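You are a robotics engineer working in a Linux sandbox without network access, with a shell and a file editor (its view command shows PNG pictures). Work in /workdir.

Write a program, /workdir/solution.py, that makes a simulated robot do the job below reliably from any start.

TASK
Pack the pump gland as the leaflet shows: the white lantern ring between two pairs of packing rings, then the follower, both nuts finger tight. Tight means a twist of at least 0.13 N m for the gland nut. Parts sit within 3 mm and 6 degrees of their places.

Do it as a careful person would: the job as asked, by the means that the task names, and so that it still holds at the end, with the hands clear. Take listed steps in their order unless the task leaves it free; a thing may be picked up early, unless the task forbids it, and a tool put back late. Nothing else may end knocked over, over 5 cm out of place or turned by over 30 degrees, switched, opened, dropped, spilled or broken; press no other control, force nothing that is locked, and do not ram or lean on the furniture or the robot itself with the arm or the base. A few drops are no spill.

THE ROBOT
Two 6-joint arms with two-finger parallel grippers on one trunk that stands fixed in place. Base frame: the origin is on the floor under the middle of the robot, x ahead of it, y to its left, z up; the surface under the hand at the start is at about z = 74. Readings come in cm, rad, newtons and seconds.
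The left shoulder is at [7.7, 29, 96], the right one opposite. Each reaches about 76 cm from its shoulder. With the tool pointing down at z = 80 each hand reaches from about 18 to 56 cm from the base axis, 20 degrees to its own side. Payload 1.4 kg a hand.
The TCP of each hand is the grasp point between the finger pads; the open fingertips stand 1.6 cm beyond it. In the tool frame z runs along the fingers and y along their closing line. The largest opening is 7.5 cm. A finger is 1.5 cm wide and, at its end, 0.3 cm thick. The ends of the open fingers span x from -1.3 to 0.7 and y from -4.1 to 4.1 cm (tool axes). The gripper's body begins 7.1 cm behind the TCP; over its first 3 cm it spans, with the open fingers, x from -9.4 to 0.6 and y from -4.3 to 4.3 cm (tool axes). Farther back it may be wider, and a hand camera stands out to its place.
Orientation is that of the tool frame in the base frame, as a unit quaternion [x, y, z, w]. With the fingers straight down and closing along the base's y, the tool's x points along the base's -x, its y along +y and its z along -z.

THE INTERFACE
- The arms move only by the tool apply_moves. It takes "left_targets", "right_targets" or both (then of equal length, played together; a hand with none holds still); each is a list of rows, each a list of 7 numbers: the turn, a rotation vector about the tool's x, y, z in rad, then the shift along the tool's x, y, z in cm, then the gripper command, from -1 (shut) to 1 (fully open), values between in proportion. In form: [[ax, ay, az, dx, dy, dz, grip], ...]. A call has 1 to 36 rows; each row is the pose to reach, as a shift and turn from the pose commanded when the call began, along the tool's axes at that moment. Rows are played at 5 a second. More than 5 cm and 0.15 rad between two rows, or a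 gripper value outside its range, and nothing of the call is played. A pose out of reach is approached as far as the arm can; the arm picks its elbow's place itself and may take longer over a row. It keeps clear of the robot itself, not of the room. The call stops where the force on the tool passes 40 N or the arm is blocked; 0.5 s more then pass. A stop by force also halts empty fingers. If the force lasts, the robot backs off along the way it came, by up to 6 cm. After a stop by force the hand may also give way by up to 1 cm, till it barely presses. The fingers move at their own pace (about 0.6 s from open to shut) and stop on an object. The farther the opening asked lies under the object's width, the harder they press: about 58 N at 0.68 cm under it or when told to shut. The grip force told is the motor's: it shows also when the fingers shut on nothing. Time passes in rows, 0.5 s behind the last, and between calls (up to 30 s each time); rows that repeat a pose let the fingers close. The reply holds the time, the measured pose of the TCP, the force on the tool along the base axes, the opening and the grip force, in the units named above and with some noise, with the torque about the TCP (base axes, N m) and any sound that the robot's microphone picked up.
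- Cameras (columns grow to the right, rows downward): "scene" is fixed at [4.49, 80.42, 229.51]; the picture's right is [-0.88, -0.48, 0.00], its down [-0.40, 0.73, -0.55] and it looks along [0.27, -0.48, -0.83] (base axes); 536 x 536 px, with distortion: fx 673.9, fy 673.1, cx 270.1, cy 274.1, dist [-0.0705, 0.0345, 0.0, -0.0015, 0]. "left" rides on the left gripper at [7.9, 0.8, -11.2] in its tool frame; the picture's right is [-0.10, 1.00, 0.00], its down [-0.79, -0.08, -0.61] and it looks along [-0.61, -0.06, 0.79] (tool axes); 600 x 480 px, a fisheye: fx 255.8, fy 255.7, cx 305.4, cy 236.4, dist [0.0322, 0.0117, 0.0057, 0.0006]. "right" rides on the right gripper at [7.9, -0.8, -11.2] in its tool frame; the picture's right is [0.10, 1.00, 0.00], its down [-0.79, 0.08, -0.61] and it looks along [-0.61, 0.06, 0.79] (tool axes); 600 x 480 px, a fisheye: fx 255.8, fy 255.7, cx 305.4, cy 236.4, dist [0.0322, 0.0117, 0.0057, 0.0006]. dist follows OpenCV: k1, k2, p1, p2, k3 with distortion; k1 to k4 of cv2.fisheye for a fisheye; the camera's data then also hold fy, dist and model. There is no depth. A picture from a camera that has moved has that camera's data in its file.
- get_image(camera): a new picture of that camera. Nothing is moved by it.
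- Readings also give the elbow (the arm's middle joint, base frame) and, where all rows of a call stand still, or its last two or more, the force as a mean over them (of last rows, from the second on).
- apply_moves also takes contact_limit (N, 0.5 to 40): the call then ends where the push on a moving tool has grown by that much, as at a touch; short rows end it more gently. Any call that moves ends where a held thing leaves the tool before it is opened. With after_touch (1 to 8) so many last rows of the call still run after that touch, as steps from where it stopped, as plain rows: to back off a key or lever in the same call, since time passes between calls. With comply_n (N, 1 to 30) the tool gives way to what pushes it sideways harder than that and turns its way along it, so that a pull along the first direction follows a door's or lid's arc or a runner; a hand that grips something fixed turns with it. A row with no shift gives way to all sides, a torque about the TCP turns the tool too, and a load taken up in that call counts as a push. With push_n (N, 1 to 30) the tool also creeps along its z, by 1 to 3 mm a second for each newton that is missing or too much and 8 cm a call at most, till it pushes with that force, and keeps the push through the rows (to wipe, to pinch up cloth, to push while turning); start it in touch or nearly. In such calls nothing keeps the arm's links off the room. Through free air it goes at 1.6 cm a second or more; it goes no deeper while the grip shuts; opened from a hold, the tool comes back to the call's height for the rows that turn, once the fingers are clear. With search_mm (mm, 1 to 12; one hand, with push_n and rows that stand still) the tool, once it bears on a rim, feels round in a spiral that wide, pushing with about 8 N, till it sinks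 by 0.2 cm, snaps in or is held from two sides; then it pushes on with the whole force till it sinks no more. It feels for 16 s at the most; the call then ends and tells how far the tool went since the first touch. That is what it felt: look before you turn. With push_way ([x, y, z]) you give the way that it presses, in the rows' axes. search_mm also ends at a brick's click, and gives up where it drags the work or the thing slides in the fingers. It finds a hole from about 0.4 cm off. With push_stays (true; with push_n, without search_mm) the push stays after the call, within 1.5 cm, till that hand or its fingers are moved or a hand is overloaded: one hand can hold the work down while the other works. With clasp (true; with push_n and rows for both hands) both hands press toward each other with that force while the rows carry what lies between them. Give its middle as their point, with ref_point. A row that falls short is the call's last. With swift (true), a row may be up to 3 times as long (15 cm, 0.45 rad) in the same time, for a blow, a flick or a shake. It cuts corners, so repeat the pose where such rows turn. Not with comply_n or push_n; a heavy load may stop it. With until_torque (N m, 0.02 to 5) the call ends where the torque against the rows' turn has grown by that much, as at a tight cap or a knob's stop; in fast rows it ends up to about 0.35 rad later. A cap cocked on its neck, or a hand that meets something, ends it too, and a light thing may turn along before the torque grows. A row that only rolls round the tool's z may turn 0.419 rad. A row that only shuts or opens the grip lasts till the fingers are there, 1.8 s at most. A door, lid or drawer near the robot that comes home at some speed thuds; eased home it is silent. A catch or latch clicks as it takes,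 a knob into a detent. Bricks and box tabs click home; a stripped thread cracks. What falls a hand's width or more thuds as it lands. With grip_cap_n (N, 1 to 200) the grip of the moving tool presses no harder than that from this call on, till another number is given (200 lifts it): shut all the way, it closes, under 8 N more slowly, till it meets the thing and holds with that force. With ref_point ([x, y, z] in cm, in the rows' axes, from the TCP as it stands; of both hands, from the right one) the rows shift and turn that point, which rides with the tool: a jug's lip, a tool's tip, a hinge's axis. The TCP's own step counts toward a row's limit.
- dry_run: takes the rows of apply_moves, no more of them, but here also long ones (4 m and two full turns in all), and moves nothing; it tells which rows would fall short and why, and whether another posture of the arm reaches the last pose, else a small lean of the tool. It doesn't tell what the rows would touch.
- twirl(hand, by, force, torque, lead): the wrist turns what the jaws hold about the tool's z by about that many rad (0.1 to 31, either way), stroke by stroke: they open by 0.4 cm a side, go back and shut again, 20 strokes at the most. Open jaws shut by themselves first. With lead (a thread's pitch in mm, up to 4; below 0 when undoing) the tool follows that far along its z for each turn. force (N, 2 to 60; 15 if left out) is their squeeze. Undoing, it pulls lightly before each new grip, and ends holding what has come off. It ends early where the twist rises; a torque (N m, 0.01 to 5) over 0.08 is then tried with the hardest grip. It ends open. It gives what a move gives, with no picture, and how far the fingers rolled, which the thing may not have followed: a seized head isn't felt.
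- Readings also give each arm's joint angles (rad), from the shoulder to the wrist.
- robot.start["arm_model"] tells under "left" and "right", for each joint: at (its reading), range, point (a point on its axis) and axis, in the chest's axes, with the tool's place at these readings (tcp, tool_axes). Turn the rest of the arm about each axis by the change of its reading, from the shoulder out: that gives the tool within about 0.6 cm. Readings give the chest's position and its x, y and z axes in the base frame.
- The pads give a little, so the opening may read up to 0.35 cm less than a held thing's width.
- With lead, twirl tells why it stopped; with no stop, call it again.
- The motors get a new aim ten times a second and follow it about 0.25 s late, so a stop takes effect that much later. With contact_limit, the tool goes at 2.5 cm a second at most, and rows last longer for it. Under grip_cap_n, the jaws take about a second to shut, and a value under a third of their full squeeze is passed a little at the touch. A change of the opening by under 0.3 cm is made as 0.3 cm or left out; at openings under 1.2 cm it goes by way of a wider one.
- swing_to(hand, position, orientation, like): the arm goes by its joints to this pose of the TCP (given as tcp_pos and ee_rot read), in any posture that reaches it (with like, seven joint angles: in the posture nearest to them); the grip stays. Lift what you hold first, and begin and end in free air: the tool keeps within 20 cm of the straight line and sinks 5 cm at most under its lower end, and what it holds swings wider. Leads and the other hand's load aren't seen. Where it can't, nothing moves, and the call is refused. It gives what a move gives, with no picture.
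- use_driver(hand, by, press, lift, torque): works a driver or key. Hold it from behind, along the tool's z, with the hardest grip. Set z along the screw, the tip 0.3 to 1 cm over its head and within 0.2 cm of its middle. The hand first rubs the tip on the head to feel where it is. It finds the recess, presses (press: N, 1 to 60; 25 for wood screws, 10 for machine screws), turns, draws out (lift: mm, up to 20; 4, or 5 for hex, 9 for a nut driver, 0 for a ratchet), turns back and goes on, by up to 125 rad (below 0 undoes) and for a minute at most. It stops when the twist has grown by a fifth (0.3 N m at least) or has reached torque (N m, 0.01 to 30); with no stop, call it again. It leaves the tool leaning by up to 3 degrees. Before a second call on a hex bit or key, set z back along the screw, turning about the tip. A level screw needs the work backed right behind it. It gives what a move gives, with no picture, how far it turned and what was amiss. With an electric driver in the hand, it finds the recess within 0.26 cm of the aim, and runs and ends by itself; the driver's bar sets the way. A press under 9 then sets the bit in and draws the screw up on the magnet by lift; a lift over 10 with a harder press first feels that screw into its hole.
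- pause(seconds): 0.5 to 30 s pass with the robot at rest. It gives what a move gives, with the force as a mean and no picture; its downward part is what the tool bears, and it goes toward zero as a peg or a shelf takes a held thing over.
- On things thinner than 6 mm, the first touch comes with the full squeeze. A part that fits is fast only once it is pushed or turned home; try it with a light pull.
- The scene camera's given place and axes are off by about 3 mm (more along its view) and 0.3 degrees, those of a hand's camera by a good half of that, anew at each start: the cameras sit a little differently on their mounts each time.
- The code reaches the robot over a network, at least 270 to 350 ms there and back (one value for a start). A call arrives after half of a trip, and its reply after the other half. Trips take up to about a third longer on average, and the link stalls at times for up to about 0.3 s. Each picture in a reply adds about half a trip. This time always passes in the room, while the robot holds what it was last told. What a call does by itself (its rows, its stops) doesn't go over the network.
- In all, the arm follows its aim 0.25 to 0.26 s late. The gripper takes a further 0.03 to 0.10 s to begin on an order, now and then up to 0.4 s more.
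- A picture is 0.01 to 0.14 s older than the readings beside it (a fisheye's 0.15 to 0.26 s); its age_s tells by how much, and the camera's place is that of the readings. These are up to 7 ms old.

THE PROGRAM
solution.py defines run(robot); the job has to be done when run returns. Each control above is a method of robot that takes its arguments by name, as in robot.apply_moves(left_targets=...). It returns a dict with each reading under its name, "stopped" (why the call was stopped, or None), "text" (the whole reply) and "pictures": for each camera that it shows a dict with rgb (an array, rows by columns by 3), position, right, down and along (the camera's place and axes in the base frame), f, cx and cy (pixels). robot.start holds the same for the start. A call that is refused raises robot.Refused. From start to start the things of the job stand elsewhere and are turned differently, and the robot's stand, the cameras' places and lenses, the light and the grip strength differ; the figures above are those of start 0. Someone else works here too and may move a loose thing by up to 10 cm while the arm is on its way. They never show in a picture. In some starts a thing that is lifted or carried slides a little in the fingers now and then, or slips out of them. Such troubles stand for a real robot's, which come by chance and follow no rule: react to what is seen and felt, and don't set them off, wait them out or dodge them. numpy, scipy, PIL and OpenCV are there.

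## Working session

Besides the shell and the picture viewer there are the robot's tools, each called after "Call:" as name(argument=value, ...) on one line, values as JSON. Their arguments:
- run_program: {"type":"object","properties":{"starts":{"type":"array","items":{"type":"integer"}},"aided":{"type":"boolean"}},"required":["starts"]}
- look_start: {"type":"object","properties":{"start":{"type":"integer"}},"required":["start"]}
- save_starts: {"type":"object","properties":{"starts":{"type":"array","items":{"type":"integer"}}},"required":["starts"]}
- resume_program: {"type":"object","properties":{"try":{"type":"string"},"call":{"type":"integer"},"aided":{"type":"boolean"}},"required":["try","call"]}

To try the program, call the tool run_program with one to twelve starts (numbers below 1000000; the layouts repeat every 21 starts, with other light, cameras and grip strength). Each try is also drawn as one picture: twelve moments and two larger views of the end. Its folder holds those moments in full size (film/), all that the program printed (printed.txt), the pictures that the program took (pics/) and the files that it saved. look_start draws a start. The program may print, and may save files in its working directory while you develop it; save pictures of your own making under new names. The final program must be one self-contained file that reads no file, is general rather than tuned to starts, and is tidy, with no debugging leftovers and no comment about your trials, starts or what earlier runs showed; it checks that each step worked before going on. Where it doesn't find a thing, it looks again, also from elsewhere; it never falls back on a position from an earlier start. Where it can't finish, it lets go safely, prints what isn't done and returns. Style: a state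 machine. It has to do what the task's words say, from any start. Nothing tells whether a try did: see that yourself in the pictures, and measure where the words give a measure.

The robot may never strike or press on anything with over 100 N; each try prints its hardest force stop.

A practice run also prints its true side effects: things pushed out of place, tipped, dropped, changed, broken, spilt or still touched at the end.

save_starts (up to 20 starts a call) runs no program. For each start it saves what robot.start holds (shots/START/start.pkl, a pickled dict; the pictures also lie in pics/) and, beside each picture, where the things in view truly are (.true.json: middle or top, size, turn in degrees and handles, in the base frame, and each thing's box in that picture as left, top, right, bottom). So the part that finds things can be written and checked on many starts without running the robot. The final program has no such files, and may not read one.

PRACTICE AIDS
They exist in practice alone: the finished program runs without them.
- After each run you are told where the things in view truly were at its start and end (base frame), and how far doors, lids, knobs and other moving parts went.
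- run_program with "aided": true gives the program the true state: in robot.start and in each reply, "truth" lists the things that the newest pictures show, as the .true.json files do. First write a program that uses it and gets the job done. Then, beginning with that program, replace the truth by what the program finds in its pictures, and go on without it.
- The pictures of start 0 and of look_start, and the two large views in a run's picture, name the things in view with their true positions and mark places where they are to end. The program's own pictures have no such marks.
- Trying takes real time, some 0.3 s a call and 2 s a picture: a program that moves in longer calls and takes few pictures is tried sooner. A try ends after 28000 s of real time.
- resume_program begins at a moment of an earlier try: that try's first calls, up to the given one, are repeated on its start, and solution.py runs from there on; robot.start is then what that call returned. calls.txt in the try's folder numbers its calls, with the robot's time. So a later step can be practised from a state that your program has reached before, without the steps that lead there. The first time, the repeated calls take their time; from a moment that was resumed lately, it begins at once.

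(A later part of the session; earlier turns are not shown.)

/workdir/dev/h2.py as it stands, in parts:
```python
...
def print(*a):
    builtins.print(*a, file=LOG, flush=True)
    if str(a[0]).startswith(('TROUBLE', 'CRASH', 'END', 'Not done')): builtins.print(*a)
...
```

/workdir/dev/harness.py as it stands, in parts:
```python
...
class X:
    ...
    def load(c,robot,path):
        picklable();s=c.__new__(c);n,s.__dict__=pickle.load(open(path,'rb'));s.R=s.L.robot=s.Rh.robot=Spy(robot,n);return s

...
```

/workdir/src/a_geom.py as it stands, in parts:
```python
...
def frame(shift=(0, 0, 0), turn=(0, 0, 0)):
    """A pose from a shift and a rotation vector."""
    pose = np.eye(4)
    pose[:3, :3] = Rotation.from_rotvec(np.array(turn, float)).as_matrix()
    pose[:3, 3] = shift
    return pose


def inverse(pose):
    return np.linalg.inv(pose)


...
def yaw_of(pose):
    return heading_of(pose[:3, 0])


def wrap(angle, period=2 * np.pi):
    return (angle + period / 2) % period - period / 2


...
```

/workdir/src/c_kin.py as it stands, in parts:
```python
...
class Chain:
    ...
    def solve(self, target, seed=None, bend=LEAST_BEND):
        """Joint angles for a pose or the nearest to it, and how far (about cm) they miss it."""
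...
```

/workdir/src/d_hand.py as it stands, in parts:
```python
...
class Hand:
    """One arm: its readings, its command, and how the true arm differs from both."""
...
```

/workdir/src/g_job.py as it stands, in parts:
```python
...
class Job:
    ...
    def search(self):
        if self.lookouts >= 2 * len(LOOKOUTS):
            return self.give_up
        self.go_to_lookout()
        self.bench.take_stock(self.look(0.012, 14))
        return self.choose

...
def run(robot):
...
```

Call:
run_program(starts=[20,100,101,102,103,105,106,107,108,109,110,111])

```text
start 20: the program ran to its end; ended at 1105 s after 562 calls; force stops 0; side effects: none; picture: runs/027_start20/film.png
truly, at the start (base frame, cm): packing ring middle [35.2, 6.0, 74.5], turned -78.0 degrees; packing ring middle [34.6, 17.1, 74.5], turned -60.0 degrees; lantern ring middle [55.1, 8.5, 74.7], turned -106.0 degrees; packing ring middle [53.4, 1.6, 74.5], turned -87.0 degrees; packing ring middle [55.2, 25.8, 74.5], turned -88.0 degrees; gland follower middle [64.5, -22.3, 75.3], turned -59.0 degrees; gland nut middle [47.4, -29.4, 74.5], turned -101.0 degrees; gland nut middle [41.6, -31.0, 74.5], turned -101.0 degrees
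truly, at the end (base frame, cm): packing ring middle [54.0, -10.0, 81.3], turned -53.0 degrees; gland follower middle [54.1, -10.0, 83.1], turned 89.0 degrees; gland nut middle [54.0, -14.8, 84.9], turned -118.0 degrees; gland nut middle [54.0, -5.2, 84.9], turned 11.0 degrees

start 100: the program ran to its end; ended at 1050 s after 505 calls; force stops 0; side effects: none; picture: runs/027_start100/film.png
truly, at the start (base frame, cm): packing ring middle [33.8, 3.6, 74.5], turned -107.0 degrees; packing ring middle [42.9, 22.6, 74.5], turned -81.0 degrees; lantern ring middle [49.9, 3.3, 74.7], turned -71.0 degrees; packing ring middle [52.9, 12.6, 74.5], turned -85.0 degrees; packing ring middle [63.6, 12.9, 74.5], turned -106.0 degrees; gland follower middle [61.7, -36.8, 75.3], turned -43.0 degrees; gland nut middle [39.9, -18.3, 74.5], turned -123.0 degrees; gland nut middle [55.2, -26.8, 74.5], turned -94.0 degrees
truly, at the end (base frame, cm): packing ring middle [54.0, -10.0, 81.3], turned -130.0 degrees; gland follower middle [54.1, -10.0, 83.1], turned 90.0 degrees; gland nut middle [54.0, -5.2, 84.9], turned -90.0 degrees; gland nut middle [54.0, -14.8, 84.9], turned -117.0 degrees
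the packing ring isn't where it should be

start 101: the program ran to its end; ended at 1113 s after 518 calls; force stops 0; side effects: none; picture: runs/027_start101/film.png
truly, at the start (base frame, cm): packing ring middle [39.5, 2.9, 74.5], turned -119.0 degrees; packing ring middle [38.5, 15.7, 74.5], turned -110.0 degrees; lantern ring middle [55.8, 7.1, 74.7], turned -80.0 degrees; packing ring middle [61.2, 15.3, 74.5], turned -84.0 degrees; packing ring middle [45.2, 21.1, 74.5], turned -90.0 degrees; gland follower middle [57.7, -38.8, 75.3], turned -71.0 degrees; gland nut middle [37.6, -25.0, 74.5], turned -63.0 degrees; gland nut middle [35.3, -37.7, 74.5], turned -61.0 degrees
truly, at the end (base frame, cm): packing ring middle [54.0, -10.0, 81.3], turned -109.0 degrees; gland follower middle [54.0, -10.0, 83.1], turned 89.0 degrees; gland nut middle [54.0, -14.8, 84.9], turned -143.0 degrees; gland nut middle [54.0, -5.2, 84.9], turned 18.0 degrees
the follower isn't where it should be

start 102: the program ran to its end; ended at 1127 s after 539 calls; force stops 0; side effects: none; picture: runs/027_start102/film.png
truly, at the start (base frame, cm): packing ring middle [42.8, -1.5, 74.5], turned -124.0 degrees; packing ring middle [42.6, 18.4, 74.5], turned -124.0 degrees; lantern ring middle [54.6, 10.6, 74.7], turned -105.0 degrees; packing ring middle [62.1, 14.5, 74.5], turned -82.0 degrees; packing ring middle [55.8, 27.0, 74.5], turned -62.0 degrees; gland follower middle [62.6, -29.0, 75.3], turned -81.0 degrees; gland nut middle [55.6, -26.3, 74.5], turned -75.0 degrees; gland nut middle [44.0, -40.6, 74.5], turned -86.0 degrees
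truly, at the end (base frame, cm): packing ring middle [54.0, -10.0, 81.3], turned -108.0 degrees; gland follower middle [54.0, -10.0, 83.1], turned -90.0 degrees; gland nut middle [54.0, -14.8, 84.8], turned -111.0 degrees; gland nut middle [54.0, -5.2, 84.9], turned 128.0 degrees
the fingers don't get round the nut on the stud
the nut isn't where it should be

start 103: the program ran to its end; ended at 1010 s after 492 calls; force stops 0; side effects: none; picture: runs/027_start103/film.png
truly, at the start (base frame, cm): packing ring middle [51.1, -0.7, 74.5], turned -86.0 degrees; packing ring middle [39.2, 0.9, 74.5], turned -124.0 degrees; lantern ring middle [45.6, -7.5, 74.7], turned -103.0 degrees; packing ring middle [62.6, 1.3, 74.5], turned -102.0 degrees; packing ring middle [44.4, 9.9, 74.5], turned -113.0 degrees; gland follower middle [58.9, -41.3, 75.3], turned -81.0 degrees; gland nut middle [55.9, -30.5, 74.5], turned -117.0 degrees; gland nut middle [41.6, -37.2, 74.5], turned -86.0 degrees
truly, at the end (base frame, cm): packing ring middle [54.0, -20.0, 77.9], turned -107.0 degrees; packing ring middle [54.0, -20.0, 76.9], turned -150.0 degrees; lantern ring middle [54.0, -20.0, 79.1], turned -151.0 degrees; packing ring middle [54.0, -20.0, 81.3], turned -120.0 degrees; packing ring middle [54.0, -20.0, 80.3], turned -149.0 degrees; gland follower middle [54.0, -20.0, 83.1], turned -91.0 degrees; gland nut middle [54.0, -24.8, 84.8], turned 141.0 degrees; gland nut middle [54.0, -15.2, 84.9], turned 30.0 degrees

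start 105: the program ran to its end; ended at 1157 s after 540 calls; force stops 0; side effects: none; picture: runs/027_start105/film.png
truly, at the start (base frame, cm): packing ring middle [53.3, 3.2, 74.5], turned -96.0 degrees; packing ring middle [38.3, 6.1, 74.5], turned -100.0 degrees; lantern ring middle [53.1, 12.6, 74.7], turned -92.0 degrees; packing ring middle [64.9, 2.1, 74.5], turned -87.0 degrees; packing ring middle [46.3, 27.6, 74.5], turned -90.0 degrees; gland follower middle [57.9, -23.3, 75.3], turned -81.0 degrees; gland nut middle [56.0, -34.6, 74.5], turned -100.0 degrees; gland nut middle [60.6, -41.4, 74.5], turned -109.0 degrees
truly, at the end (base frame, cm): packing ring middle [54.0, -10.0, 81.3], turned -98.0 degrees; gland follower middle [54.0, -10.0, 83.1], turned -91.0 degrees; gland nut middle [54.0, -5.2, 84.9], turned 22.0 degrees; gland nut middle [54.0, -14.8, 84.8], turned -173.0 degrees
the right arm was stopped: stopped in row 6 (right hand): the held thing left the tool; the commanded pose is now the measured one

start 106: the program ran to its end; ended at 1065 s after 543 calls; force stops 0; side effects: none; picture: runs/027_start106/film.png
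truly, at the start (base frame, cm): packing ring middle [46.4, 2.6, 74.5], turned -64.0 degrees; packing ring middle [43.0, 10.2, 74.5], turned -92.0 degrees; lantern ring middle [57.3, 14.7, 74.7], turned -71.0 degrees; packing ring middle [64.5, 12.5, 74.5], turned -74.0 degrees; packing ring middle [49.1, 21.6, 74.5], turned -57.0 degrees; gland follower middle [58.0, -32.4, 75.3], turned -116.0 degrees; gland nut middle [45.9, -23.5, 74.5], turned -65.0 degrees; gland nut middle [40.0, -39.8, 74.5], turned -52.0 degrees
truly, at the end (base frame, cm): packing ring middle [54.0, -10.0, 81.3], turned -100.0 degrees; gland follower middle [54.1, -10.0, 83.1], turned -90.0 degrees; gland nut middle [54.0, -14.8, 84.9], turned -58.0 degrees; gland nut middle [54.0, -5.2, 84.9], turned 101.0 degrees
the right arm was stopped: stopped in row 6 (right hand): the held thing left the tool; the commanded pose is now the measured one
the right arm was stopped: stopped in row 6 (right hand): the held thing left the tool; the commanded pose is now the measured one
the follower isn't where it should be

start 107: the program ran to its end; ended at 1173 s after 556 calls; force stops 0; side effects: none; picture: runs/027_start107/film.png
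truly, at the start (base frame, cm): packing ring middle [39.6, -3.4, 74.5], turned -97.0 degrees; packing ring middle [46.0, 18.6, 74.5], turned -60.0 degrees; lantern ring middle [55.7, 16.6, 74.7], turned -104.0 degrees; packing ring middle [62.3, 4.7, 74.5], turned -69.0 degrees; packing ring middle [53.4, 27.2, 74.5], turned -68.0 degrees; gland follower middle [60.2, -34.0, 75.3], turned -41.0 degrees; gland nut middle [38.3, -18.5, 74.5], turned -127.0 degrees; gland nut middle [45.2, -36.1, 74.5], turned -105.0 degrees
truly, at the end (base frame, cm): packing ring middle [54.0, -9.9, 81.3], turned -80.0 degrees; gland follower middle [54.0, -10.0, 83.1], turned 89.0 degrees; gland nut middle [54.0, -14.8, 84.9], turned 159.0 degrees; gland nut middle [54.0, -5.2, 84.9], turned 25.0 degrees

start 108: the program ran to its end; ended at 1145 s after 554 calls; force stops 0; side effects: none; picture: runs/027_start108/film.png
truly, at the start (base frame, cm): packing ring middle [46.0, 3.8, 74.5], turned -67.0 degrees; packing ring middle [43.2, 19.6, 74.5], turned -119.0 degrees; lantern ring middle [56.3, 10.5, 74.7], turned -79.0 degrees; packing ring middle [63.5, 1.7, 74.5], turned -88.0 degrees; packing ring middle [55.8, 20.0, 74.5], turned -61.0 degrees; gland follower middle [64.2, -34.6, 75.3], turned -83.0 degrees; gland nut middle [48.5, -20.6, 74.5], turned -125.0 degrees; gland nut middle [41.2, -35.9, 74.5], turned -62.0 degrees
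truly, at the end (base frame, cm): packing ring middle [54.0, -9.9, 81.3], turned -99.0 degrees; gland follower middle [54.0, -10.0, 83.1], turned 89.0 degrees; gland nut middle [54.0, -14.8, 84.8], turned 130.0 degrees; gland nut middle [54.0, -5.2, 84.9], turned 167.0 degrees

start 109: the program ran to its end; ended at 1229 s after 607 calls; force stops 0; side effects: none; picture: runs/027_start109/film.png
truly, at the start (base frame, cm): packing ring middle [33.7, 5.9, 74.5], turned -121.0 degrees; packing ring middle [47.5, 16.3, 74.5], turned -124.0 degrees; lantern ring middle [57.0, 16.4, 74.7], turned -78.0 degrees; packing ring middle [57.5, 5.5, 74.5], turned -127.0 degrees; packing ring middle [58.6, 28.2, 74.5], turned -80.0 degrees; gland follower middle [60.4, -25.0, 75.3], turned -99.0 degrees; gland nut middle [36.5, -28.0, 74.5], turned -70.0 degrees; gland nut middle [50.0, -32.8, 74.5], turned -103.0 degrees
truly, at the end (base frame, cm): packing ring middle [54.0, -10.0, 81.3], turned -138.0 degrees; gland follower middle [54.0, -10.0, 83.1], turned -91.0 degrees; gland nut middle [54.0, -5.2, 84.9], turned 174.0 degrees; gland nut middle [54.0, -14.8, 84.8], turned -108.0 degrees
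the packing ring isn't where it should be
the left arm was stopped: stopped in row 7 (left hand): the held thing left the tool; the commanded pose is now the measured one
the right arm was stopped: stopped in row 5 (right hand): the held thing left the tool; the commanded pose is now the measured one
the fingers missed the nut on the stud

start 110: the program ran to its end; ended at 1070 s after 519 calls; force stops 0; side effects: none; picture: runs/027_start110/film.png
truly, at the start (base frame, cm): packing ring middle [43.3, 7.0, 74.5], turned -100.0 degrees; packing ring middle [35.6, 14.0, 74.5], turned -89.0 degrees; lantern ring middle [54.1, 4.3, 74.7], turned -99.0 degrees; packing ring middle [51.6, 14.5, 74.5], turned -54.0 degrees; packing ring middle [45.9, 23.0, 74.5], turned -98.0 degrees; gland follower middle [56.7, -26.1, 75.3], turned -42.0 degrees; gland nut middle [46.7, -24.4, 74.5], turned -52.0 degrees; gland nut middle [42.5, -34.7, 74.5], turned -59.0 degrees
truly, at the end (base frame, cm): packing ring middle [54.0, -10.0, 81.3], turned -79.0 degrees; gland follower middle [54.0, -10.0, 83.1], turned 89.0 degrees; gland nut middle [54.0, -5.2, 84.9], turned 112.0 degrees; gland nut middle [54.0, -14.8, 84.8], turned -102.0 degrees
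the lantern ring isn't where it should be

start 111: the program ran to its end; ended at 1131 s after 528 calls; force stops 0; side effects: none; picture: runs/027_start111/film.png
truly, at the start (base frame, cm): packing ring middle [47.7, 7.3, 74.5], turned -102.0 degrees; packing ring middle [41.2, 14.7, 74.5], turned -90.0 degrees; lantern ring middle [64.9, 16.8, 74.7], turned -111.0 degrees; packing ring middle [54.3, 11.1, 74.5], turned -88.0 degrees; packing ring middle [55.9, 23.1, 74.5], turned -75.0 degrees; gland follower middle [65.8, -26.2, 75.3], turned -80.0 degrees; gland nut middle [46.0, -33.7, 74.5], turned -71.0 degrees; gland nut middle [50.9, -34.4, 74.5], turned -101.0 degrees
truly, at the end (base frame, cm): packing ring middle [54.0, -10.0, 81.3], turned -114.0 degrees; gland follower middle [54.0, -10.0, 83.1], turned -91.0 degrees; gland nut middle [54.0, -5.2, 84.9], turned 94.0 degrees; gland nut middle [54.0, -14.8, 84.8], turned -152.0 degrees
```

View /workdir/runs/027_start20/film.png

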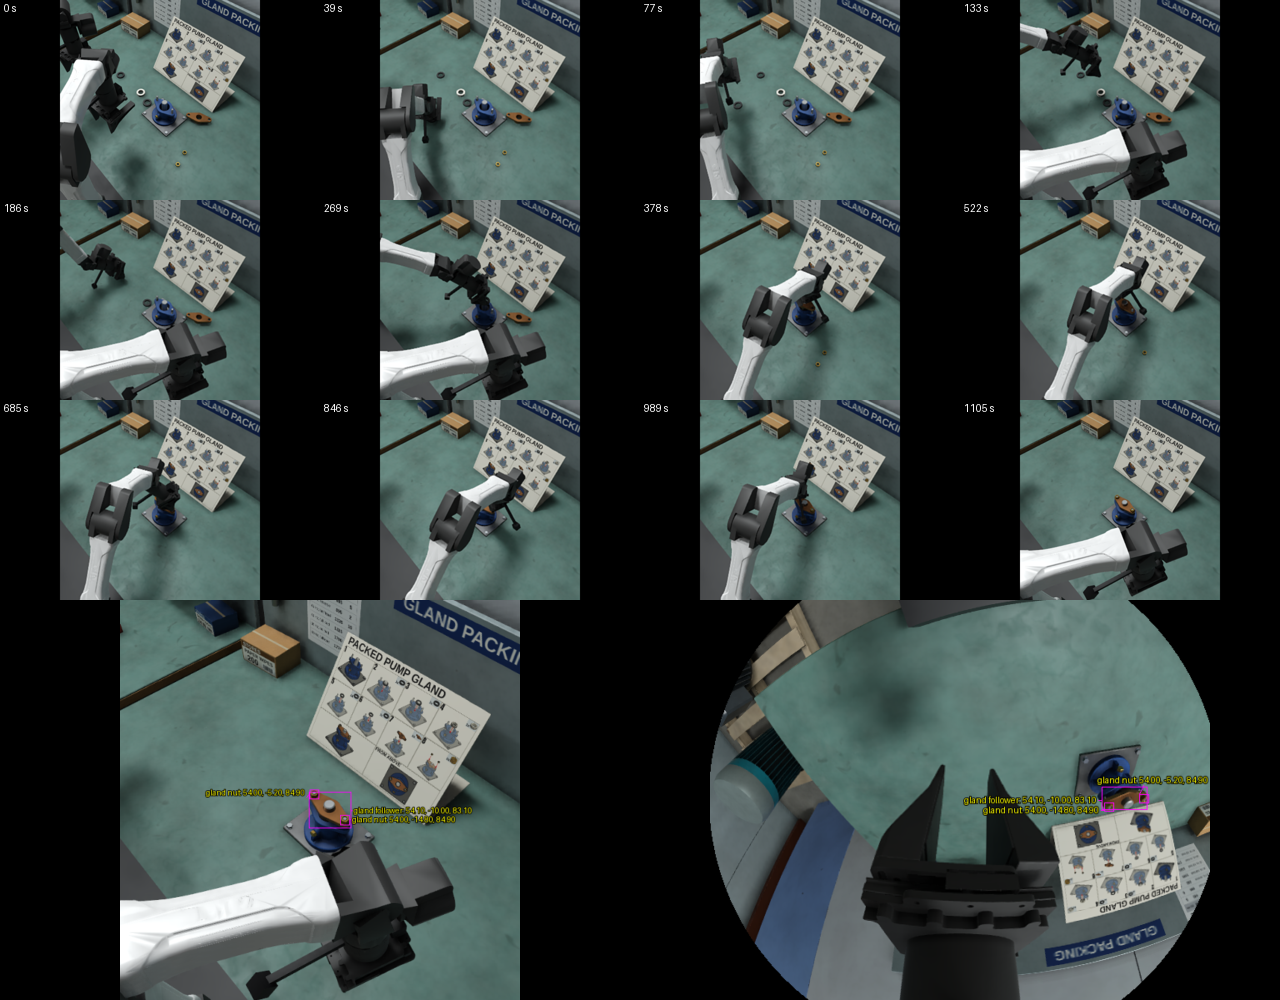

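```bash
cd /workdir && ls runs/027_start109 && ls runs/027_start109/pics | wc -l && head -c 1200 runs/027_start109/calls.txt; echo; grep -n -i "left the\|stopp" runs/027_start1{05,06,09}/calls.txt | cut -c1-260
```

```text
calls.txt
film
film.png
pics
printed.txt
solution.py
326
1 2.2 s apply_moves
2 5.5 s apply_moves
3 5.9 s get_image
4 9.9 s apply_moves
5 11.1 s swing_to
6 14.7 s apply_moves
7 15.1 s get_image
8 21.8 s apply_moves
9 22.9 s swing_to
10 27.8 s apply_moves
11 28.1 s get_image
12 31.3 s apply_moves
13 33.6 s apply_moves
14 33.9 s get_image
15 35.4 s swing_to
16 37.8 s apply_moves
17 38.2 s get_image
18 41.6 s apply_moves
19 42.0 s get_image
20 45.1 s apply_moves
21 47.3 s apply_moves
22 47.7 s get_image
23 50.1 s apply_moves
24 50.6 s get_image
25 52.6 s apply_moves
26 54.2 s apply_moves
27 55.9 s apply_moves
28 56.3 s get_image
29 58.7 s apply_moves
30 59.0 s get_image
31 61.8 s apply_moves
32 65.2 s apply_moves
33 65.5 s get_image
34 67.7 s apply_moves
35 68.0 s get_image
36 69.9 s apply_moves
37 71.8 s apply_moves
38 73.5 s apply_moves
39 73.8 s get_image
40 78.3 s apply_moves
41 78.7 s get_image
42 80.8 s apply_moves
43 81.2 s get_image
44 82.6 s swing_to
45 84.0 s apply_moves
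46 84.4 s get_image
47 86.8 s apply_moves
48 91.0 s apply_moves
49 92.1 s swing_to
50 96.5 s apply_moves
51 96.8 s get_image
52 99.8 s apply_moves
53 102.1 s apply_moves
54 102.5 s get_image
55 104.9 s apply_moves
56 105.3 s get_image
57 107.4 s apply_moves
58 107.
```

```bash
cd /workdir && for s in 105 106 109; do echo == $s; python - <<EOF
rows=[l.split() for l in open('runs/027_start$s/calls.txt')]
code={'apply_moves':'m','get_image':'P','swing_to':'S'}
out=''
for r in rows:
    c=code.get(r[3],'?')
    out+= (' [%s@%d]'%(r[0],float(r[1])) if c=='S' else c)
print(out)
EOF
done; ls runs/027_start106/pics | head -8
```

```text
== 105
mmPm [5@12]mPm [9@24]mPmmPmPmmmPmPmmPmmmPmmmPmPmP [38@75]mPmm [43@84]mPmmPmPmmmPmPmmPmPmmmPmPmP [70@132]mPmmPmmPmPmmmPmPmmPmmPmPmP [97@177]mPmm [102@188]mPmmPmPmPmmPmmPmmPmPmP [125@229]mPmm [130@239]mPm [134@251]mPm [138@261]mPmPmmPmPmmmPmPmmPmPmmmPmPmP [167@312]mPmm [172@323]mPmmPmPmmmPmPm [187@350]PmPmmPmPmmmPmPmmPmmmPmmmPmPmPmPmPm [222@407]mmmPmmPmPmPmPmmPmmPmPmmmPmPmmPmmPmmmPmmmPmmmPmmmPmmmPmmmPmmPmPmmmPmmPmPmmPmPmmPmPmmPmPmmP [312@648]mmmPmmPmPmmPmPmmPmmmPmmPmPmmPmmPmmmPmmmPmmmPmmmPmmmPmmmPmmmPmmPmPmmPmPmmPmPmmPmPmmP [396@876]mmPmmmmmmmmmmmmmmmmmmmPmmmmmmmmmmmmmmmmmmmPmmmmmmmmmmmmmmmmmmmPmmmmm [465@1013]mmmPmmPmmmmmmmmmmmmmmmmmmmmmmPmmmmmmmmmmmmmm [510@1099]mmmPmmPmmmm [522@1121]mmmPmmPmPmmmmm [537@1148]mmm
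== 106
mmPm [5@10]mPm [9@21]mPmmPmPmPmmPmmmPmPmP [30@58]mPmmPmmPmPmPmPmmPmmmPmmmPmPmP [60@104]mPmm [65@113]mPmmPmPmPmPmmPmmmPmmmPmmmPmmmPmPmPmP [102@169]mPmmPmmPmPmmPmPmmPmmmPmmPmmmPmPmP [136@222]mPmmPmmPmPmmmPmPmmPmmmPmmmPmPmP [168@271]mPmm [173@282]mPmmPmPmmPmPm [187@306]PmPmmPmPmmmPmmPmPm [206@336]PmPmmP [213@348]mPmPmmPmPmmmPmPmmPmPmmmPmmmPmmmPmPmPmPmPmPm [257@414]mmmPmmPmPmPmmPmmmPmmmPmmmPmPmmPmmPmmmPmmmPmmmPmmmPmmmPmmmPmmmPmmmPmmPmPmmPmPmmPmPmmPmPmmPmPmmP [352@660]mmmPmmPmPmPmPmmPmmmPmPmmPmmPmmmPmmmPmmmPmmmPmmmPmmmPmmPmPmmPmPmmPmPmmPmPmmPmPmmP [433@870]mmPmmmmmmmmmmmmmmmmmmmPmmmmmmmmmmmmmmmmmmmPmmmmmmmmmmmmm [490@972]mmmPmmPmmmmmmmmmmmmmmmmm [515@1017]mmmPmmPmmmm [527@1037]mmmPmmPmmmmm [540@1057]mmm
== 109
mmPm [5@11]mPm [9@22]mPmmP [15@35]mPmPmmPmPmmmPmPmmPmPmmmPmPmP [44@82]mPmm [49@92]mPmmPmPmPmPmmPmmmPmmmPmPmP [76@138]mPmmPmmPmPmmPmmmPmmmPmPm [101@178]PmPmmPmPmmmPmPmmPmmmPmmmPmPmP [131@228]mPmmPmmPmPmmmPmPmmPmmPmmmPmPmP [162@280]mPmmPmmPmPmPmPmmPmmmPmmmPmPmP [192@329]mPmm [197@340]mPmmPmPmmmPmPm [212@367]PmPmmPmPmmmPmmPmPmmPmPmmmPmmPmPmPmPmPm [251@428]mmmPmmPmPmPmmPmPmPmmPmmPmmmmmmPmmmmmmPmmmPmmmmmmPmmmPmmPmPmmmPmmPmPmmPmPmmPmPmmPmPmmP [337@665]mmmPmmPmPmmmPmPmmPmmmPmmPmmmPmmmPmPmmPmmPmmmPmmmPmmmmmmPmmmPmmmPmmmPmmmmmmPmmPmPmmPmPmmmmmPmPmmPmPmmPmPmmmmmP [447@931]mmPmmmmmmmmmmmmmmmmmmmmmmPmmmmmmmmmmmmmmmmmmmmmmPmmmmmmmmmmmmmmmmmmmPmmmm [521@1070]mmmPmmPmmmm [533@1091]mmmPmmPmmmPmmmmmmmmmmmmmmmmmmmmmPmmmPmmmmmmmmmm [581@1181]mmmPmmPmmmmm [594@1205]mmmPmmPmm [604@1221]mmm
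000_left.json
000_left.png
000_right.json
000_right.png
000_scene.json
000_scene.png
004_right.json
004_right.png
```

```bash
cd /workdir && ls runs/027_start106/pics | grep png | sed -n 60,85p | tr '\n' ' '; python - <<'EOF'
import cv2, glob, numpy as np, re
def pics(s, lo, hi):
    out=[]
    for f in sorted(glob.glob(f'runs/027_start{s}/pics/*.png')):
        n=int(re.search(r'/(\d+)_',f[f.index('/pics'):]).group(1))
        if lo<=n<=hi:
            im=cv2.imread(f)[20:320,140:460].copy(); cv2.putText(im,f'{s} #{n}',(4,16),0,0.55,(0,255,255),1); out.append(im)
    return out
rows=[pics(105,183,191)[:4], pics(106,183,191)[:4], pics(106,201,213)[:4], pics(109,208,217)[:4]]
rows=[np.hstack(r+[np.zeros_like(r[0])]*(4-len(r))) for r in rows]
cv2.imwrite('tmp/slips.png', np.vstack(rows))
EOF
```

```text
197_left.png 199_left.png 202_left.png 208_right.png 212_right.png 214_right.png 217_right.png 219_right.png 222_right.png 225_right.png 228_right.png 230_right.png 234_right.png 238_right.png 240_right.png 243_right.png 245_right.png 249_right.png 252_right.png 254_right.png 257_right.png 259_right.png 264_right.png 266_right.png 269_right.png 271_right.png 
```

View /workdir/tmp/slips.png

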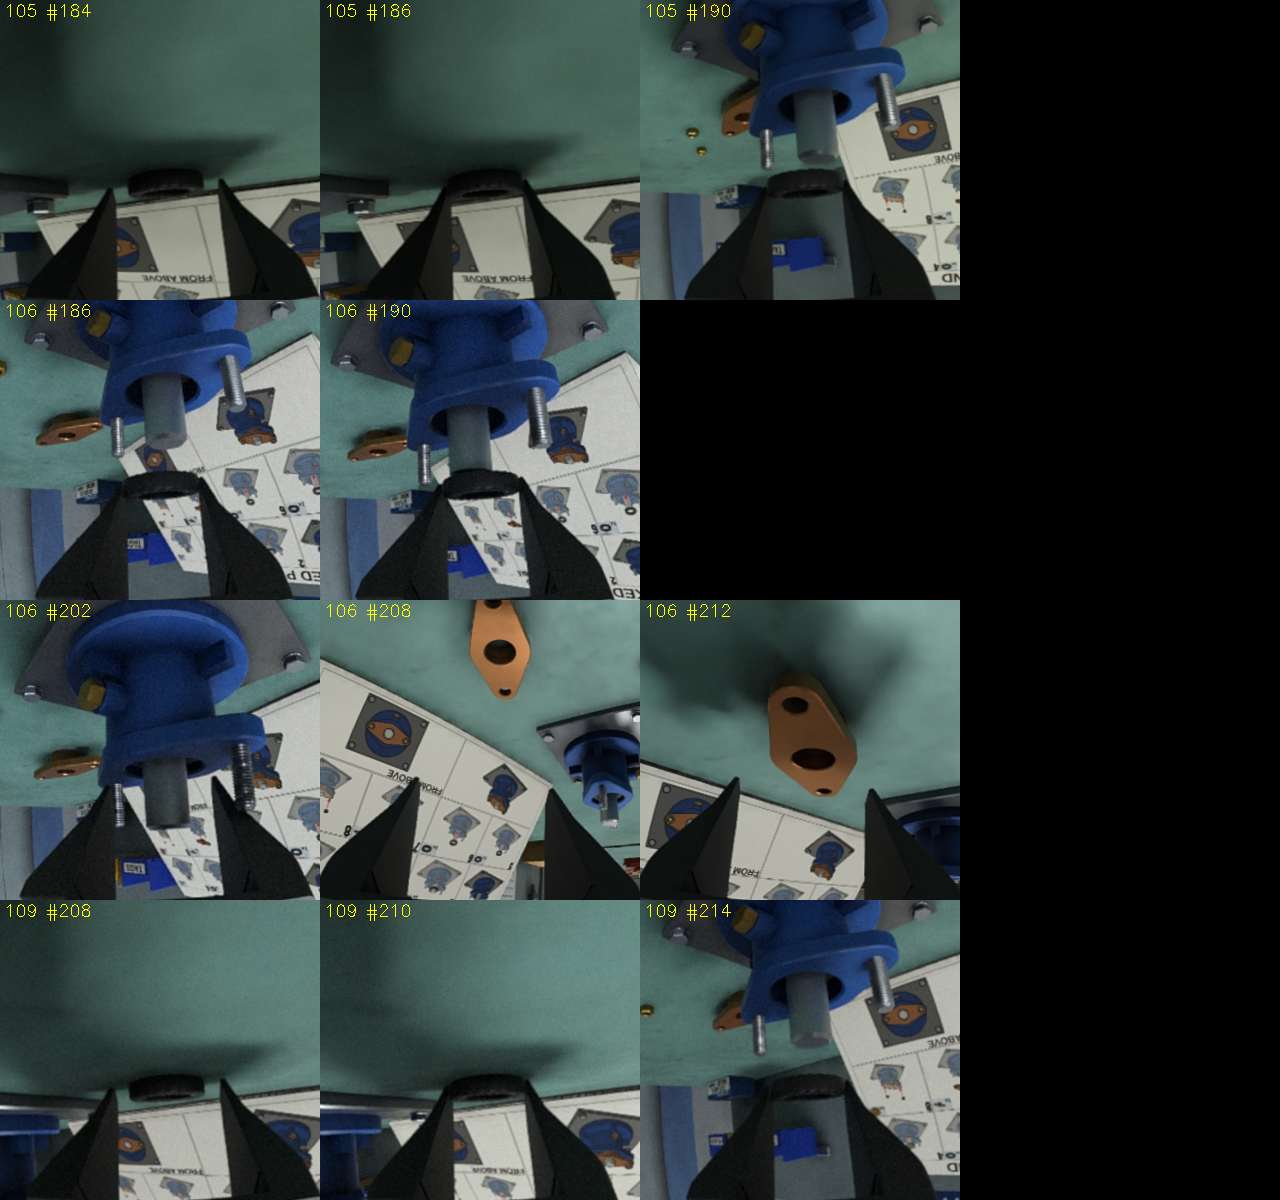

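```bash
cd /workdir && cat > dev/around.py <<'EOF'
import cv2, glob, numpy as np, sys
def pics(run, call, before=2, after=2):
    rows=[l.split() for l in open(f'runs/{run}/calls.txt')]
    shots=[int(r[0]) for r in rows if r[3]=='get_image']
    files=[f for f in sorted(glob.glob(f'runs/{run}/pics/*.png'), key=lambda f:int(f.split('/')[-1].split('_')[0])) if '/000_' not in f]
    assert len(files)==len(shots), (len(files), len(shots))
    i=np.searchsorted(shots, call); out=[]
    for k in range(i-before, i+after):
        im=cv2.imread(files[k])[0:300,140:460].copy(); cv2.putText(im,f'{run[-3:]} call {shots[k]}',(4,16),0,0.55,(0,255,255),1); out.append(im)
    return np.hstack(out)
a=sys.argv[1:]
cv2.imwrite('tmp/around.png', np.vstack([pics(a[i], int(a[i+1])) for i in range(0,len(a),2)]))
EOF
python dev/around.py 027_start105 187 027_start106 187 027_start106 206 027_start109 212 027_start109 101
```

```text
(no output)
```

View /workdir/tmp/around.png

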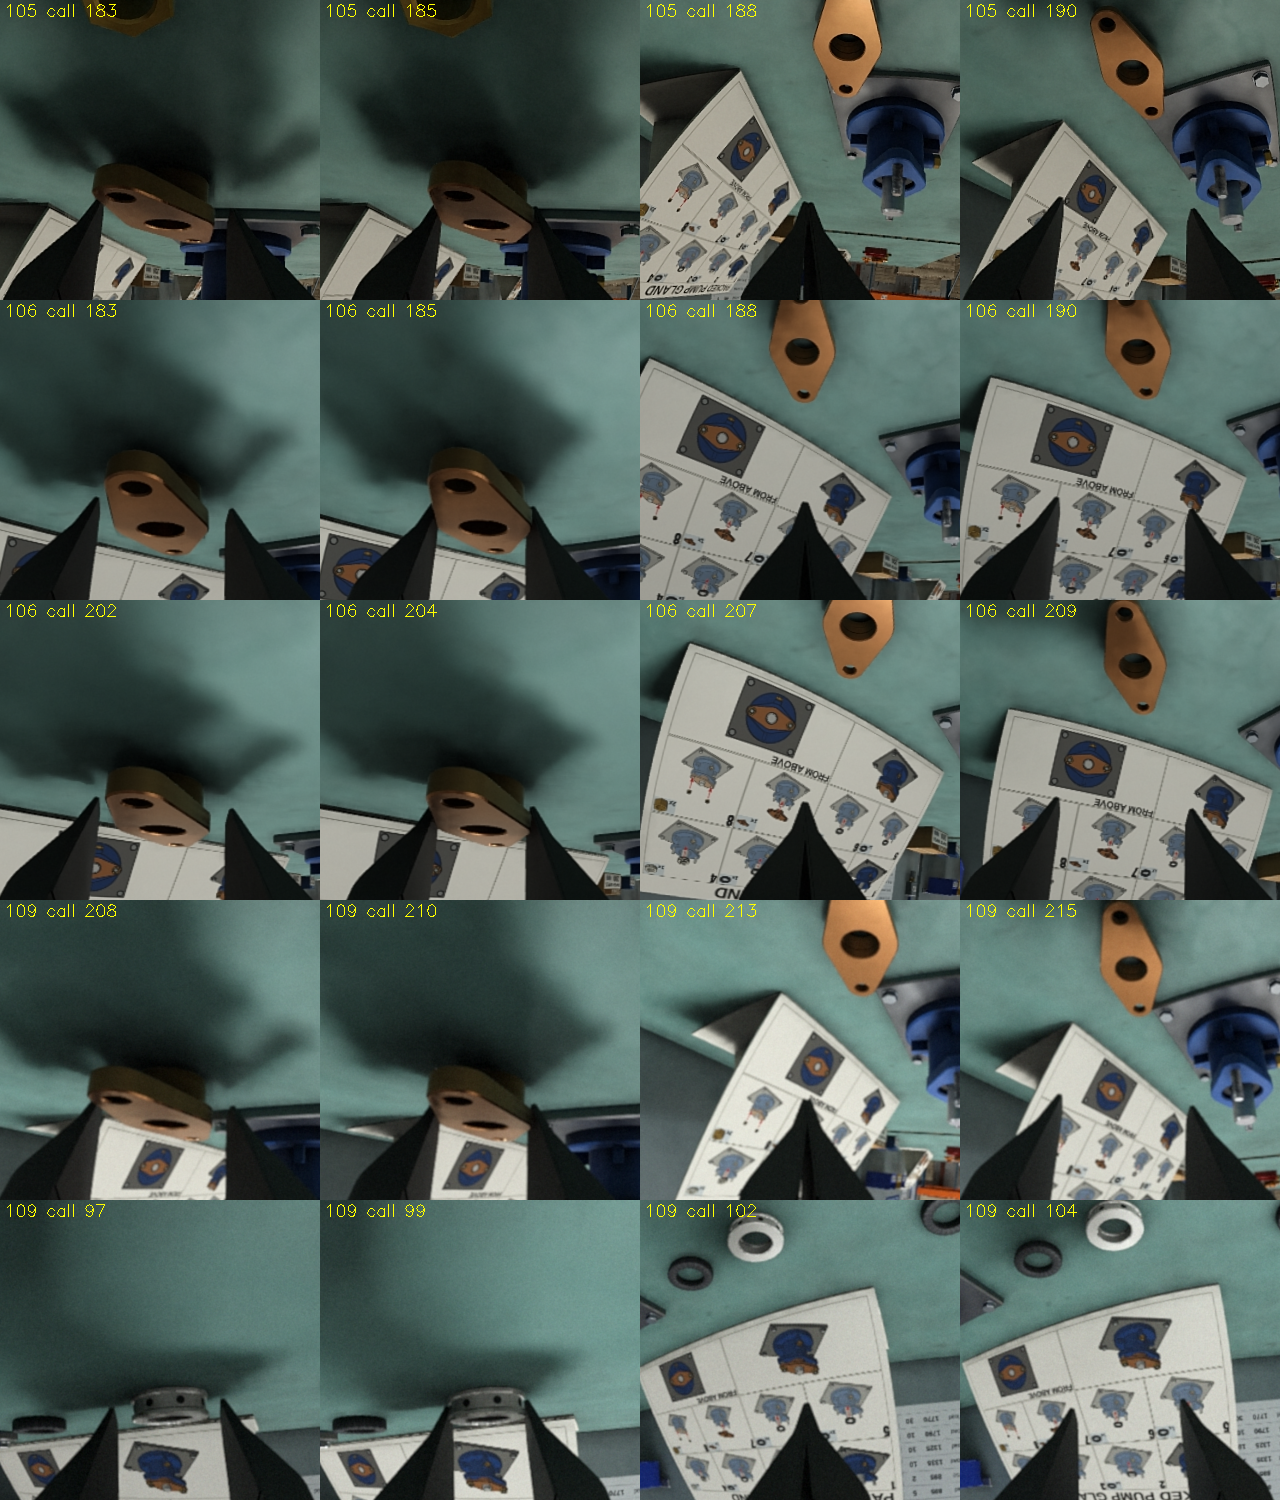

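```bash
cd /workdir && cat > dev/seq.py <<'EOF'
import sys
for run in sys.argv[1:]:
    rows=[l.split() for l in open(f'runs/{run}/calls.txt')]
    code={'apply_moves':'m','get_image':'P','swing_to':'S'}
    print(run, ''.join(' [%s]'%r[0] if code.get(r[3])=='S' else code.get(r[3],'?') for r in rows))
EOF
python dev/seq.py 027_start102
```

```text
027_start102 mmPm [5]mPm [9]mPmmPmPmPmPmmPmPmmmPmPmP [34]mPmm [39]mPmmPmPmPmPmmPmmPmPmPmP [63]mPmmPmmPmPmmPmPmPmmPmmmPmmmPmPmP [96]mPmmPmmPmPmmPmPmmPmmmPmmmPmmPmPmP [130]mPmmPmmPmPmmPmmPmPmmPmPmmmPmPmP [162]mPmm [167]mPmmPmPmPmmPmmmPmPmmmPmPmPmPmPm [199]mmmPmmPmPmmmPmPmmPmmmPmmmPmPmmmPmPmmPmmPmmmP [244]mmmPmmPmmmmmPmmmPmmmPmmmPmmmPmmmPmmmPmmmmmPmPmmmmmPmPmmPmPmmPmPmmP [311]mmmPmmP [319]mPmPmPmmPmPmPmmPmmmPmPmPmPmmPmmPmmmmmmPmmmPmmmPmmmPmmmPmmmPmmmPmmmPmmPmPmmPmPmmPmPmmP [405]mmPmmmmmmmmmmmmmmmmmmmPmmmmmmmmmmmmmmmmmmmPmmmmmmmmmmmmmmmmmmmPmmmmm [474]mmmPmmPmmmmmmmmmmmmmmmmmmmmmPmmmmmmm [511]mmmPmmPmPmm [523]mmmPmmPmmmmm [536]mmm
```

```bash
cd /workdir && python dev/around.py 027_start102 241 027_start102 246 027_start109 528 027_start109 536
```

```text
(no output)
```

View /workdir/tmp/around.png

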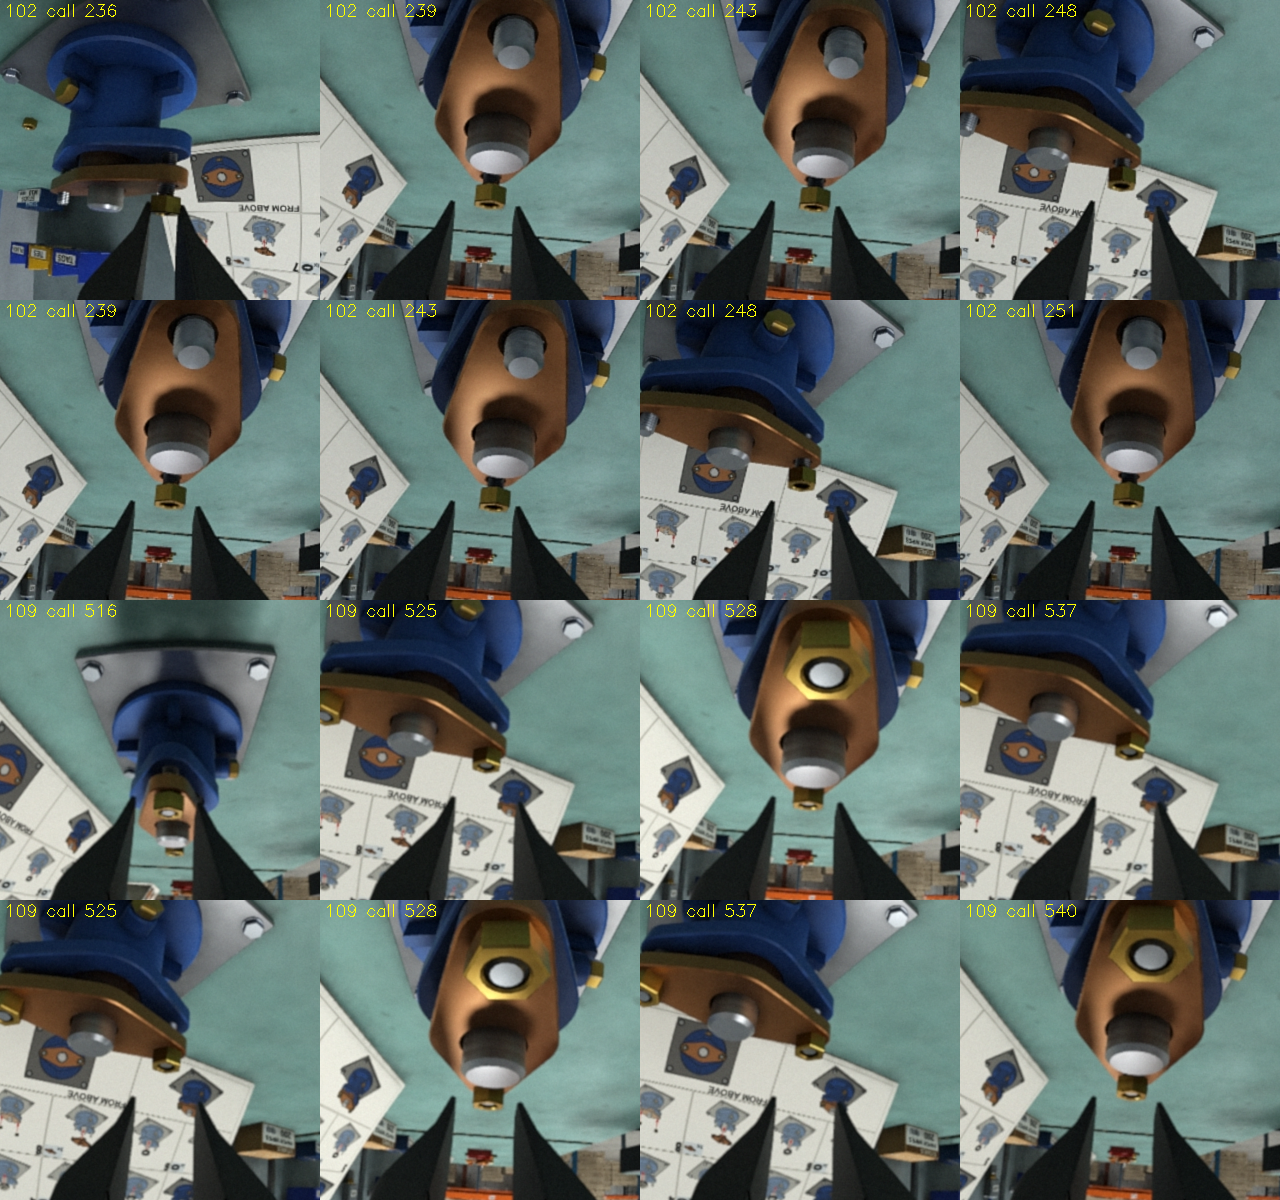

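Call:
save_starts(starts=[102,109])

```text
shots/102: start.pkl, pics/000_scene.true.json, pics/000_right.true.json, pics/000_left.true.json
shots/109: start.pkl, pics/000_scene.true.json, pics/000_right.true.json, pics/000_left.true.json
```

```bash
cd /workdir && cat > dev/elbow.py <<'EOF'
import sys, glob, json, pickle, numpy as np, types
sys.path.insert(0,'/workdir/tmp'); import final_v1 as S
run, lo, hi = sys.argv[1], int(sys.argv[2]), int(sys.argv[3])
start = pickle.load(open(f'shots/{run.split("start")[1]}/start.pkl','rb'))
rob = types.SimpleNamespace(start=start)
rows=[l.split() for l in open(f'runs/{run}/calls.txt')]
shots=[int(r[0]) for r in rows if r[3]=='get_image']
files=[f for f in sorted(glob.glob(f'runs/{run}/pics/*.json'), key=lambda f:int(f.split('/')[-1].split('_')[0])) if '/000_' not in f]
hands={n:S.Hand(rob,n) for n in ('left','right')}
for c,f in zip(shots,files):
    if lo<=c<=hi:
        d=json.load(open(f)); h=hands['left' if 'left' in f else 'right']
        axes=np.array([d['right'],d['down'],d['along']]).T
        cam=S.frame(d['position'],S.Rotation.from_matrix(axes).as_rotvec())
        tool=cam@S.inverse(h.mount); a,m=h.chain.solve(tool,None,0)
        print(c,h.name,np.round(tool[:3,3],1),'head %.0f lean %.0f'%(np.degrees(S.wrap(S.yaw_of(tool)-np.pi)),np.degrees(np.arccos(-tool[2,2]))),np.round(a,2),round(m,2))
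EOF
python dev/elbow.py 027_start102 232 275; python dev/elbow.py 027_start109 521 548
```

```text
233 right [54.1 -5.8 86.8] head 85 lean 47 [ 0.3   0.92  1.04  0.85  0.81 -1.07] 0.0
236 right [53.2 -4.5 87.3] head -32 lean 51 [0.68 0.88 1.11 0.79 2.4  1.09] 0.0
239 right [54.4 -5.4 87.3] head 88 lean 42 [ 0.34  0.94  0.94  0.94  0.9  -1.09] 0.0
243 right [54.6 -5.6 87.2] head 89 lean 42 [ 0.33  0.94  0.94  0.93  0.91 -1.1 ] 0.0
248 right [52.9 -5.4 88.9] head 27 lean 40 [0.48 0.6  1.53 0.32 1.57 0.01] 0.0
251 right [54.3 -5.6 87.4] head 87 lean 42 [ 0.33  0.93  0.96  0.93  0.9  -1.07] 0.0
257 right [54.2 -5.7 86.7] head 87 lean 42 [ 0.33  0.94  0.96  0.93  0.9  -1.08] 0.0
261 right [54.2 -5.9 86.9] head 87 lean 42 [ 0.33  0.95  0.93  0.96  0.9  -1.1 ] 0.0
265 right [54.1 -5.9 86.6] head 87 lean 41 [ 0.33  0.95  0.96  0.94  0.9  -1.1 ] 0.0
269 right [54.2 -5.8 86.7] head 88 lean 41 [ 0.33  0.96  0.92  0.97  0.9  -1.11] 0.0
273 right [54.1 -5.8 86.6] head 88 lean 41 [ 0.33  0.96  0.93  0.96  0.9  -1.11] 0.0
525 right [53.3 -5.8 88.6] head 25 lean 39 [0.47 0.62 1.5  0.34 1.55 0.02] 0.0
528 right [54.2 -6.2 86.5] head 82 lean 42 [ 0.31  0.99  0.88  1.01  0.87 -1.06] 0.0
537 right [54.1 -5.3 89.2] head 26 lean 38 [0.47 0.66 1.4  0.42 1.56 0.02] 0.0
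540 right [54.3 -6.1 87. ] head 82 lean 43 [ 0.32  0.97  0.91  0.98  0.88 -1.05] 0.0
544 right [53.6 -6.3 85.9] head 81 lean 42 [ 0.32  0.99  0.91  0.99  0.88 -1.05] 0.0
```

```bash
cd /workdir && cat > dev/order.py <<'EOF'
import cv2, glob, numpy as np, sys, json
out=[]
for run in sorted(glob.glob('runs/'+sys.argv[1]), key=lambda r:int(r.split('start')[1])):
    rows=[l.split() for l in open(f'{run}/calls.txt')]
    shots=[int(r[0]) for r in rows if r[3]=='get_image']
    files=[f for f in sorted(glob.glob(f'{run}/pics/*.png'), key=lambda f:int(f.split('/')[-1].split('_')[0])) if '/000_' not in f]
    crops=[]
    for i,r in enumerate(rows[:-2]):
        if r[3]=='swing_to' and rows[i-1][3]=='get_image' and rows[i+1][3]=='apply_moves' and rows[i+2][3]=='get_image':
            crops.append(cv2.imread(files[shots.index(int(r[0])-1)])[140:220,245:360].copy())
    crops=crops[:7]; crops+= [np.zeros((80,115,3),np.uint8)]*(7-len(crops))
    row=np.hstack(crops); row=(255*(row/255)**.7).astype(np.uint8)
    cv2.putText(row,run.split('start')[1],(2,14),0,0.5,(0,255,255),1); out.append(row)
cv2.imwrite('tmp/order.png',np.vstack(out))
EOF
python dev/order.py '027_*'
```

```text
(no output)
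```

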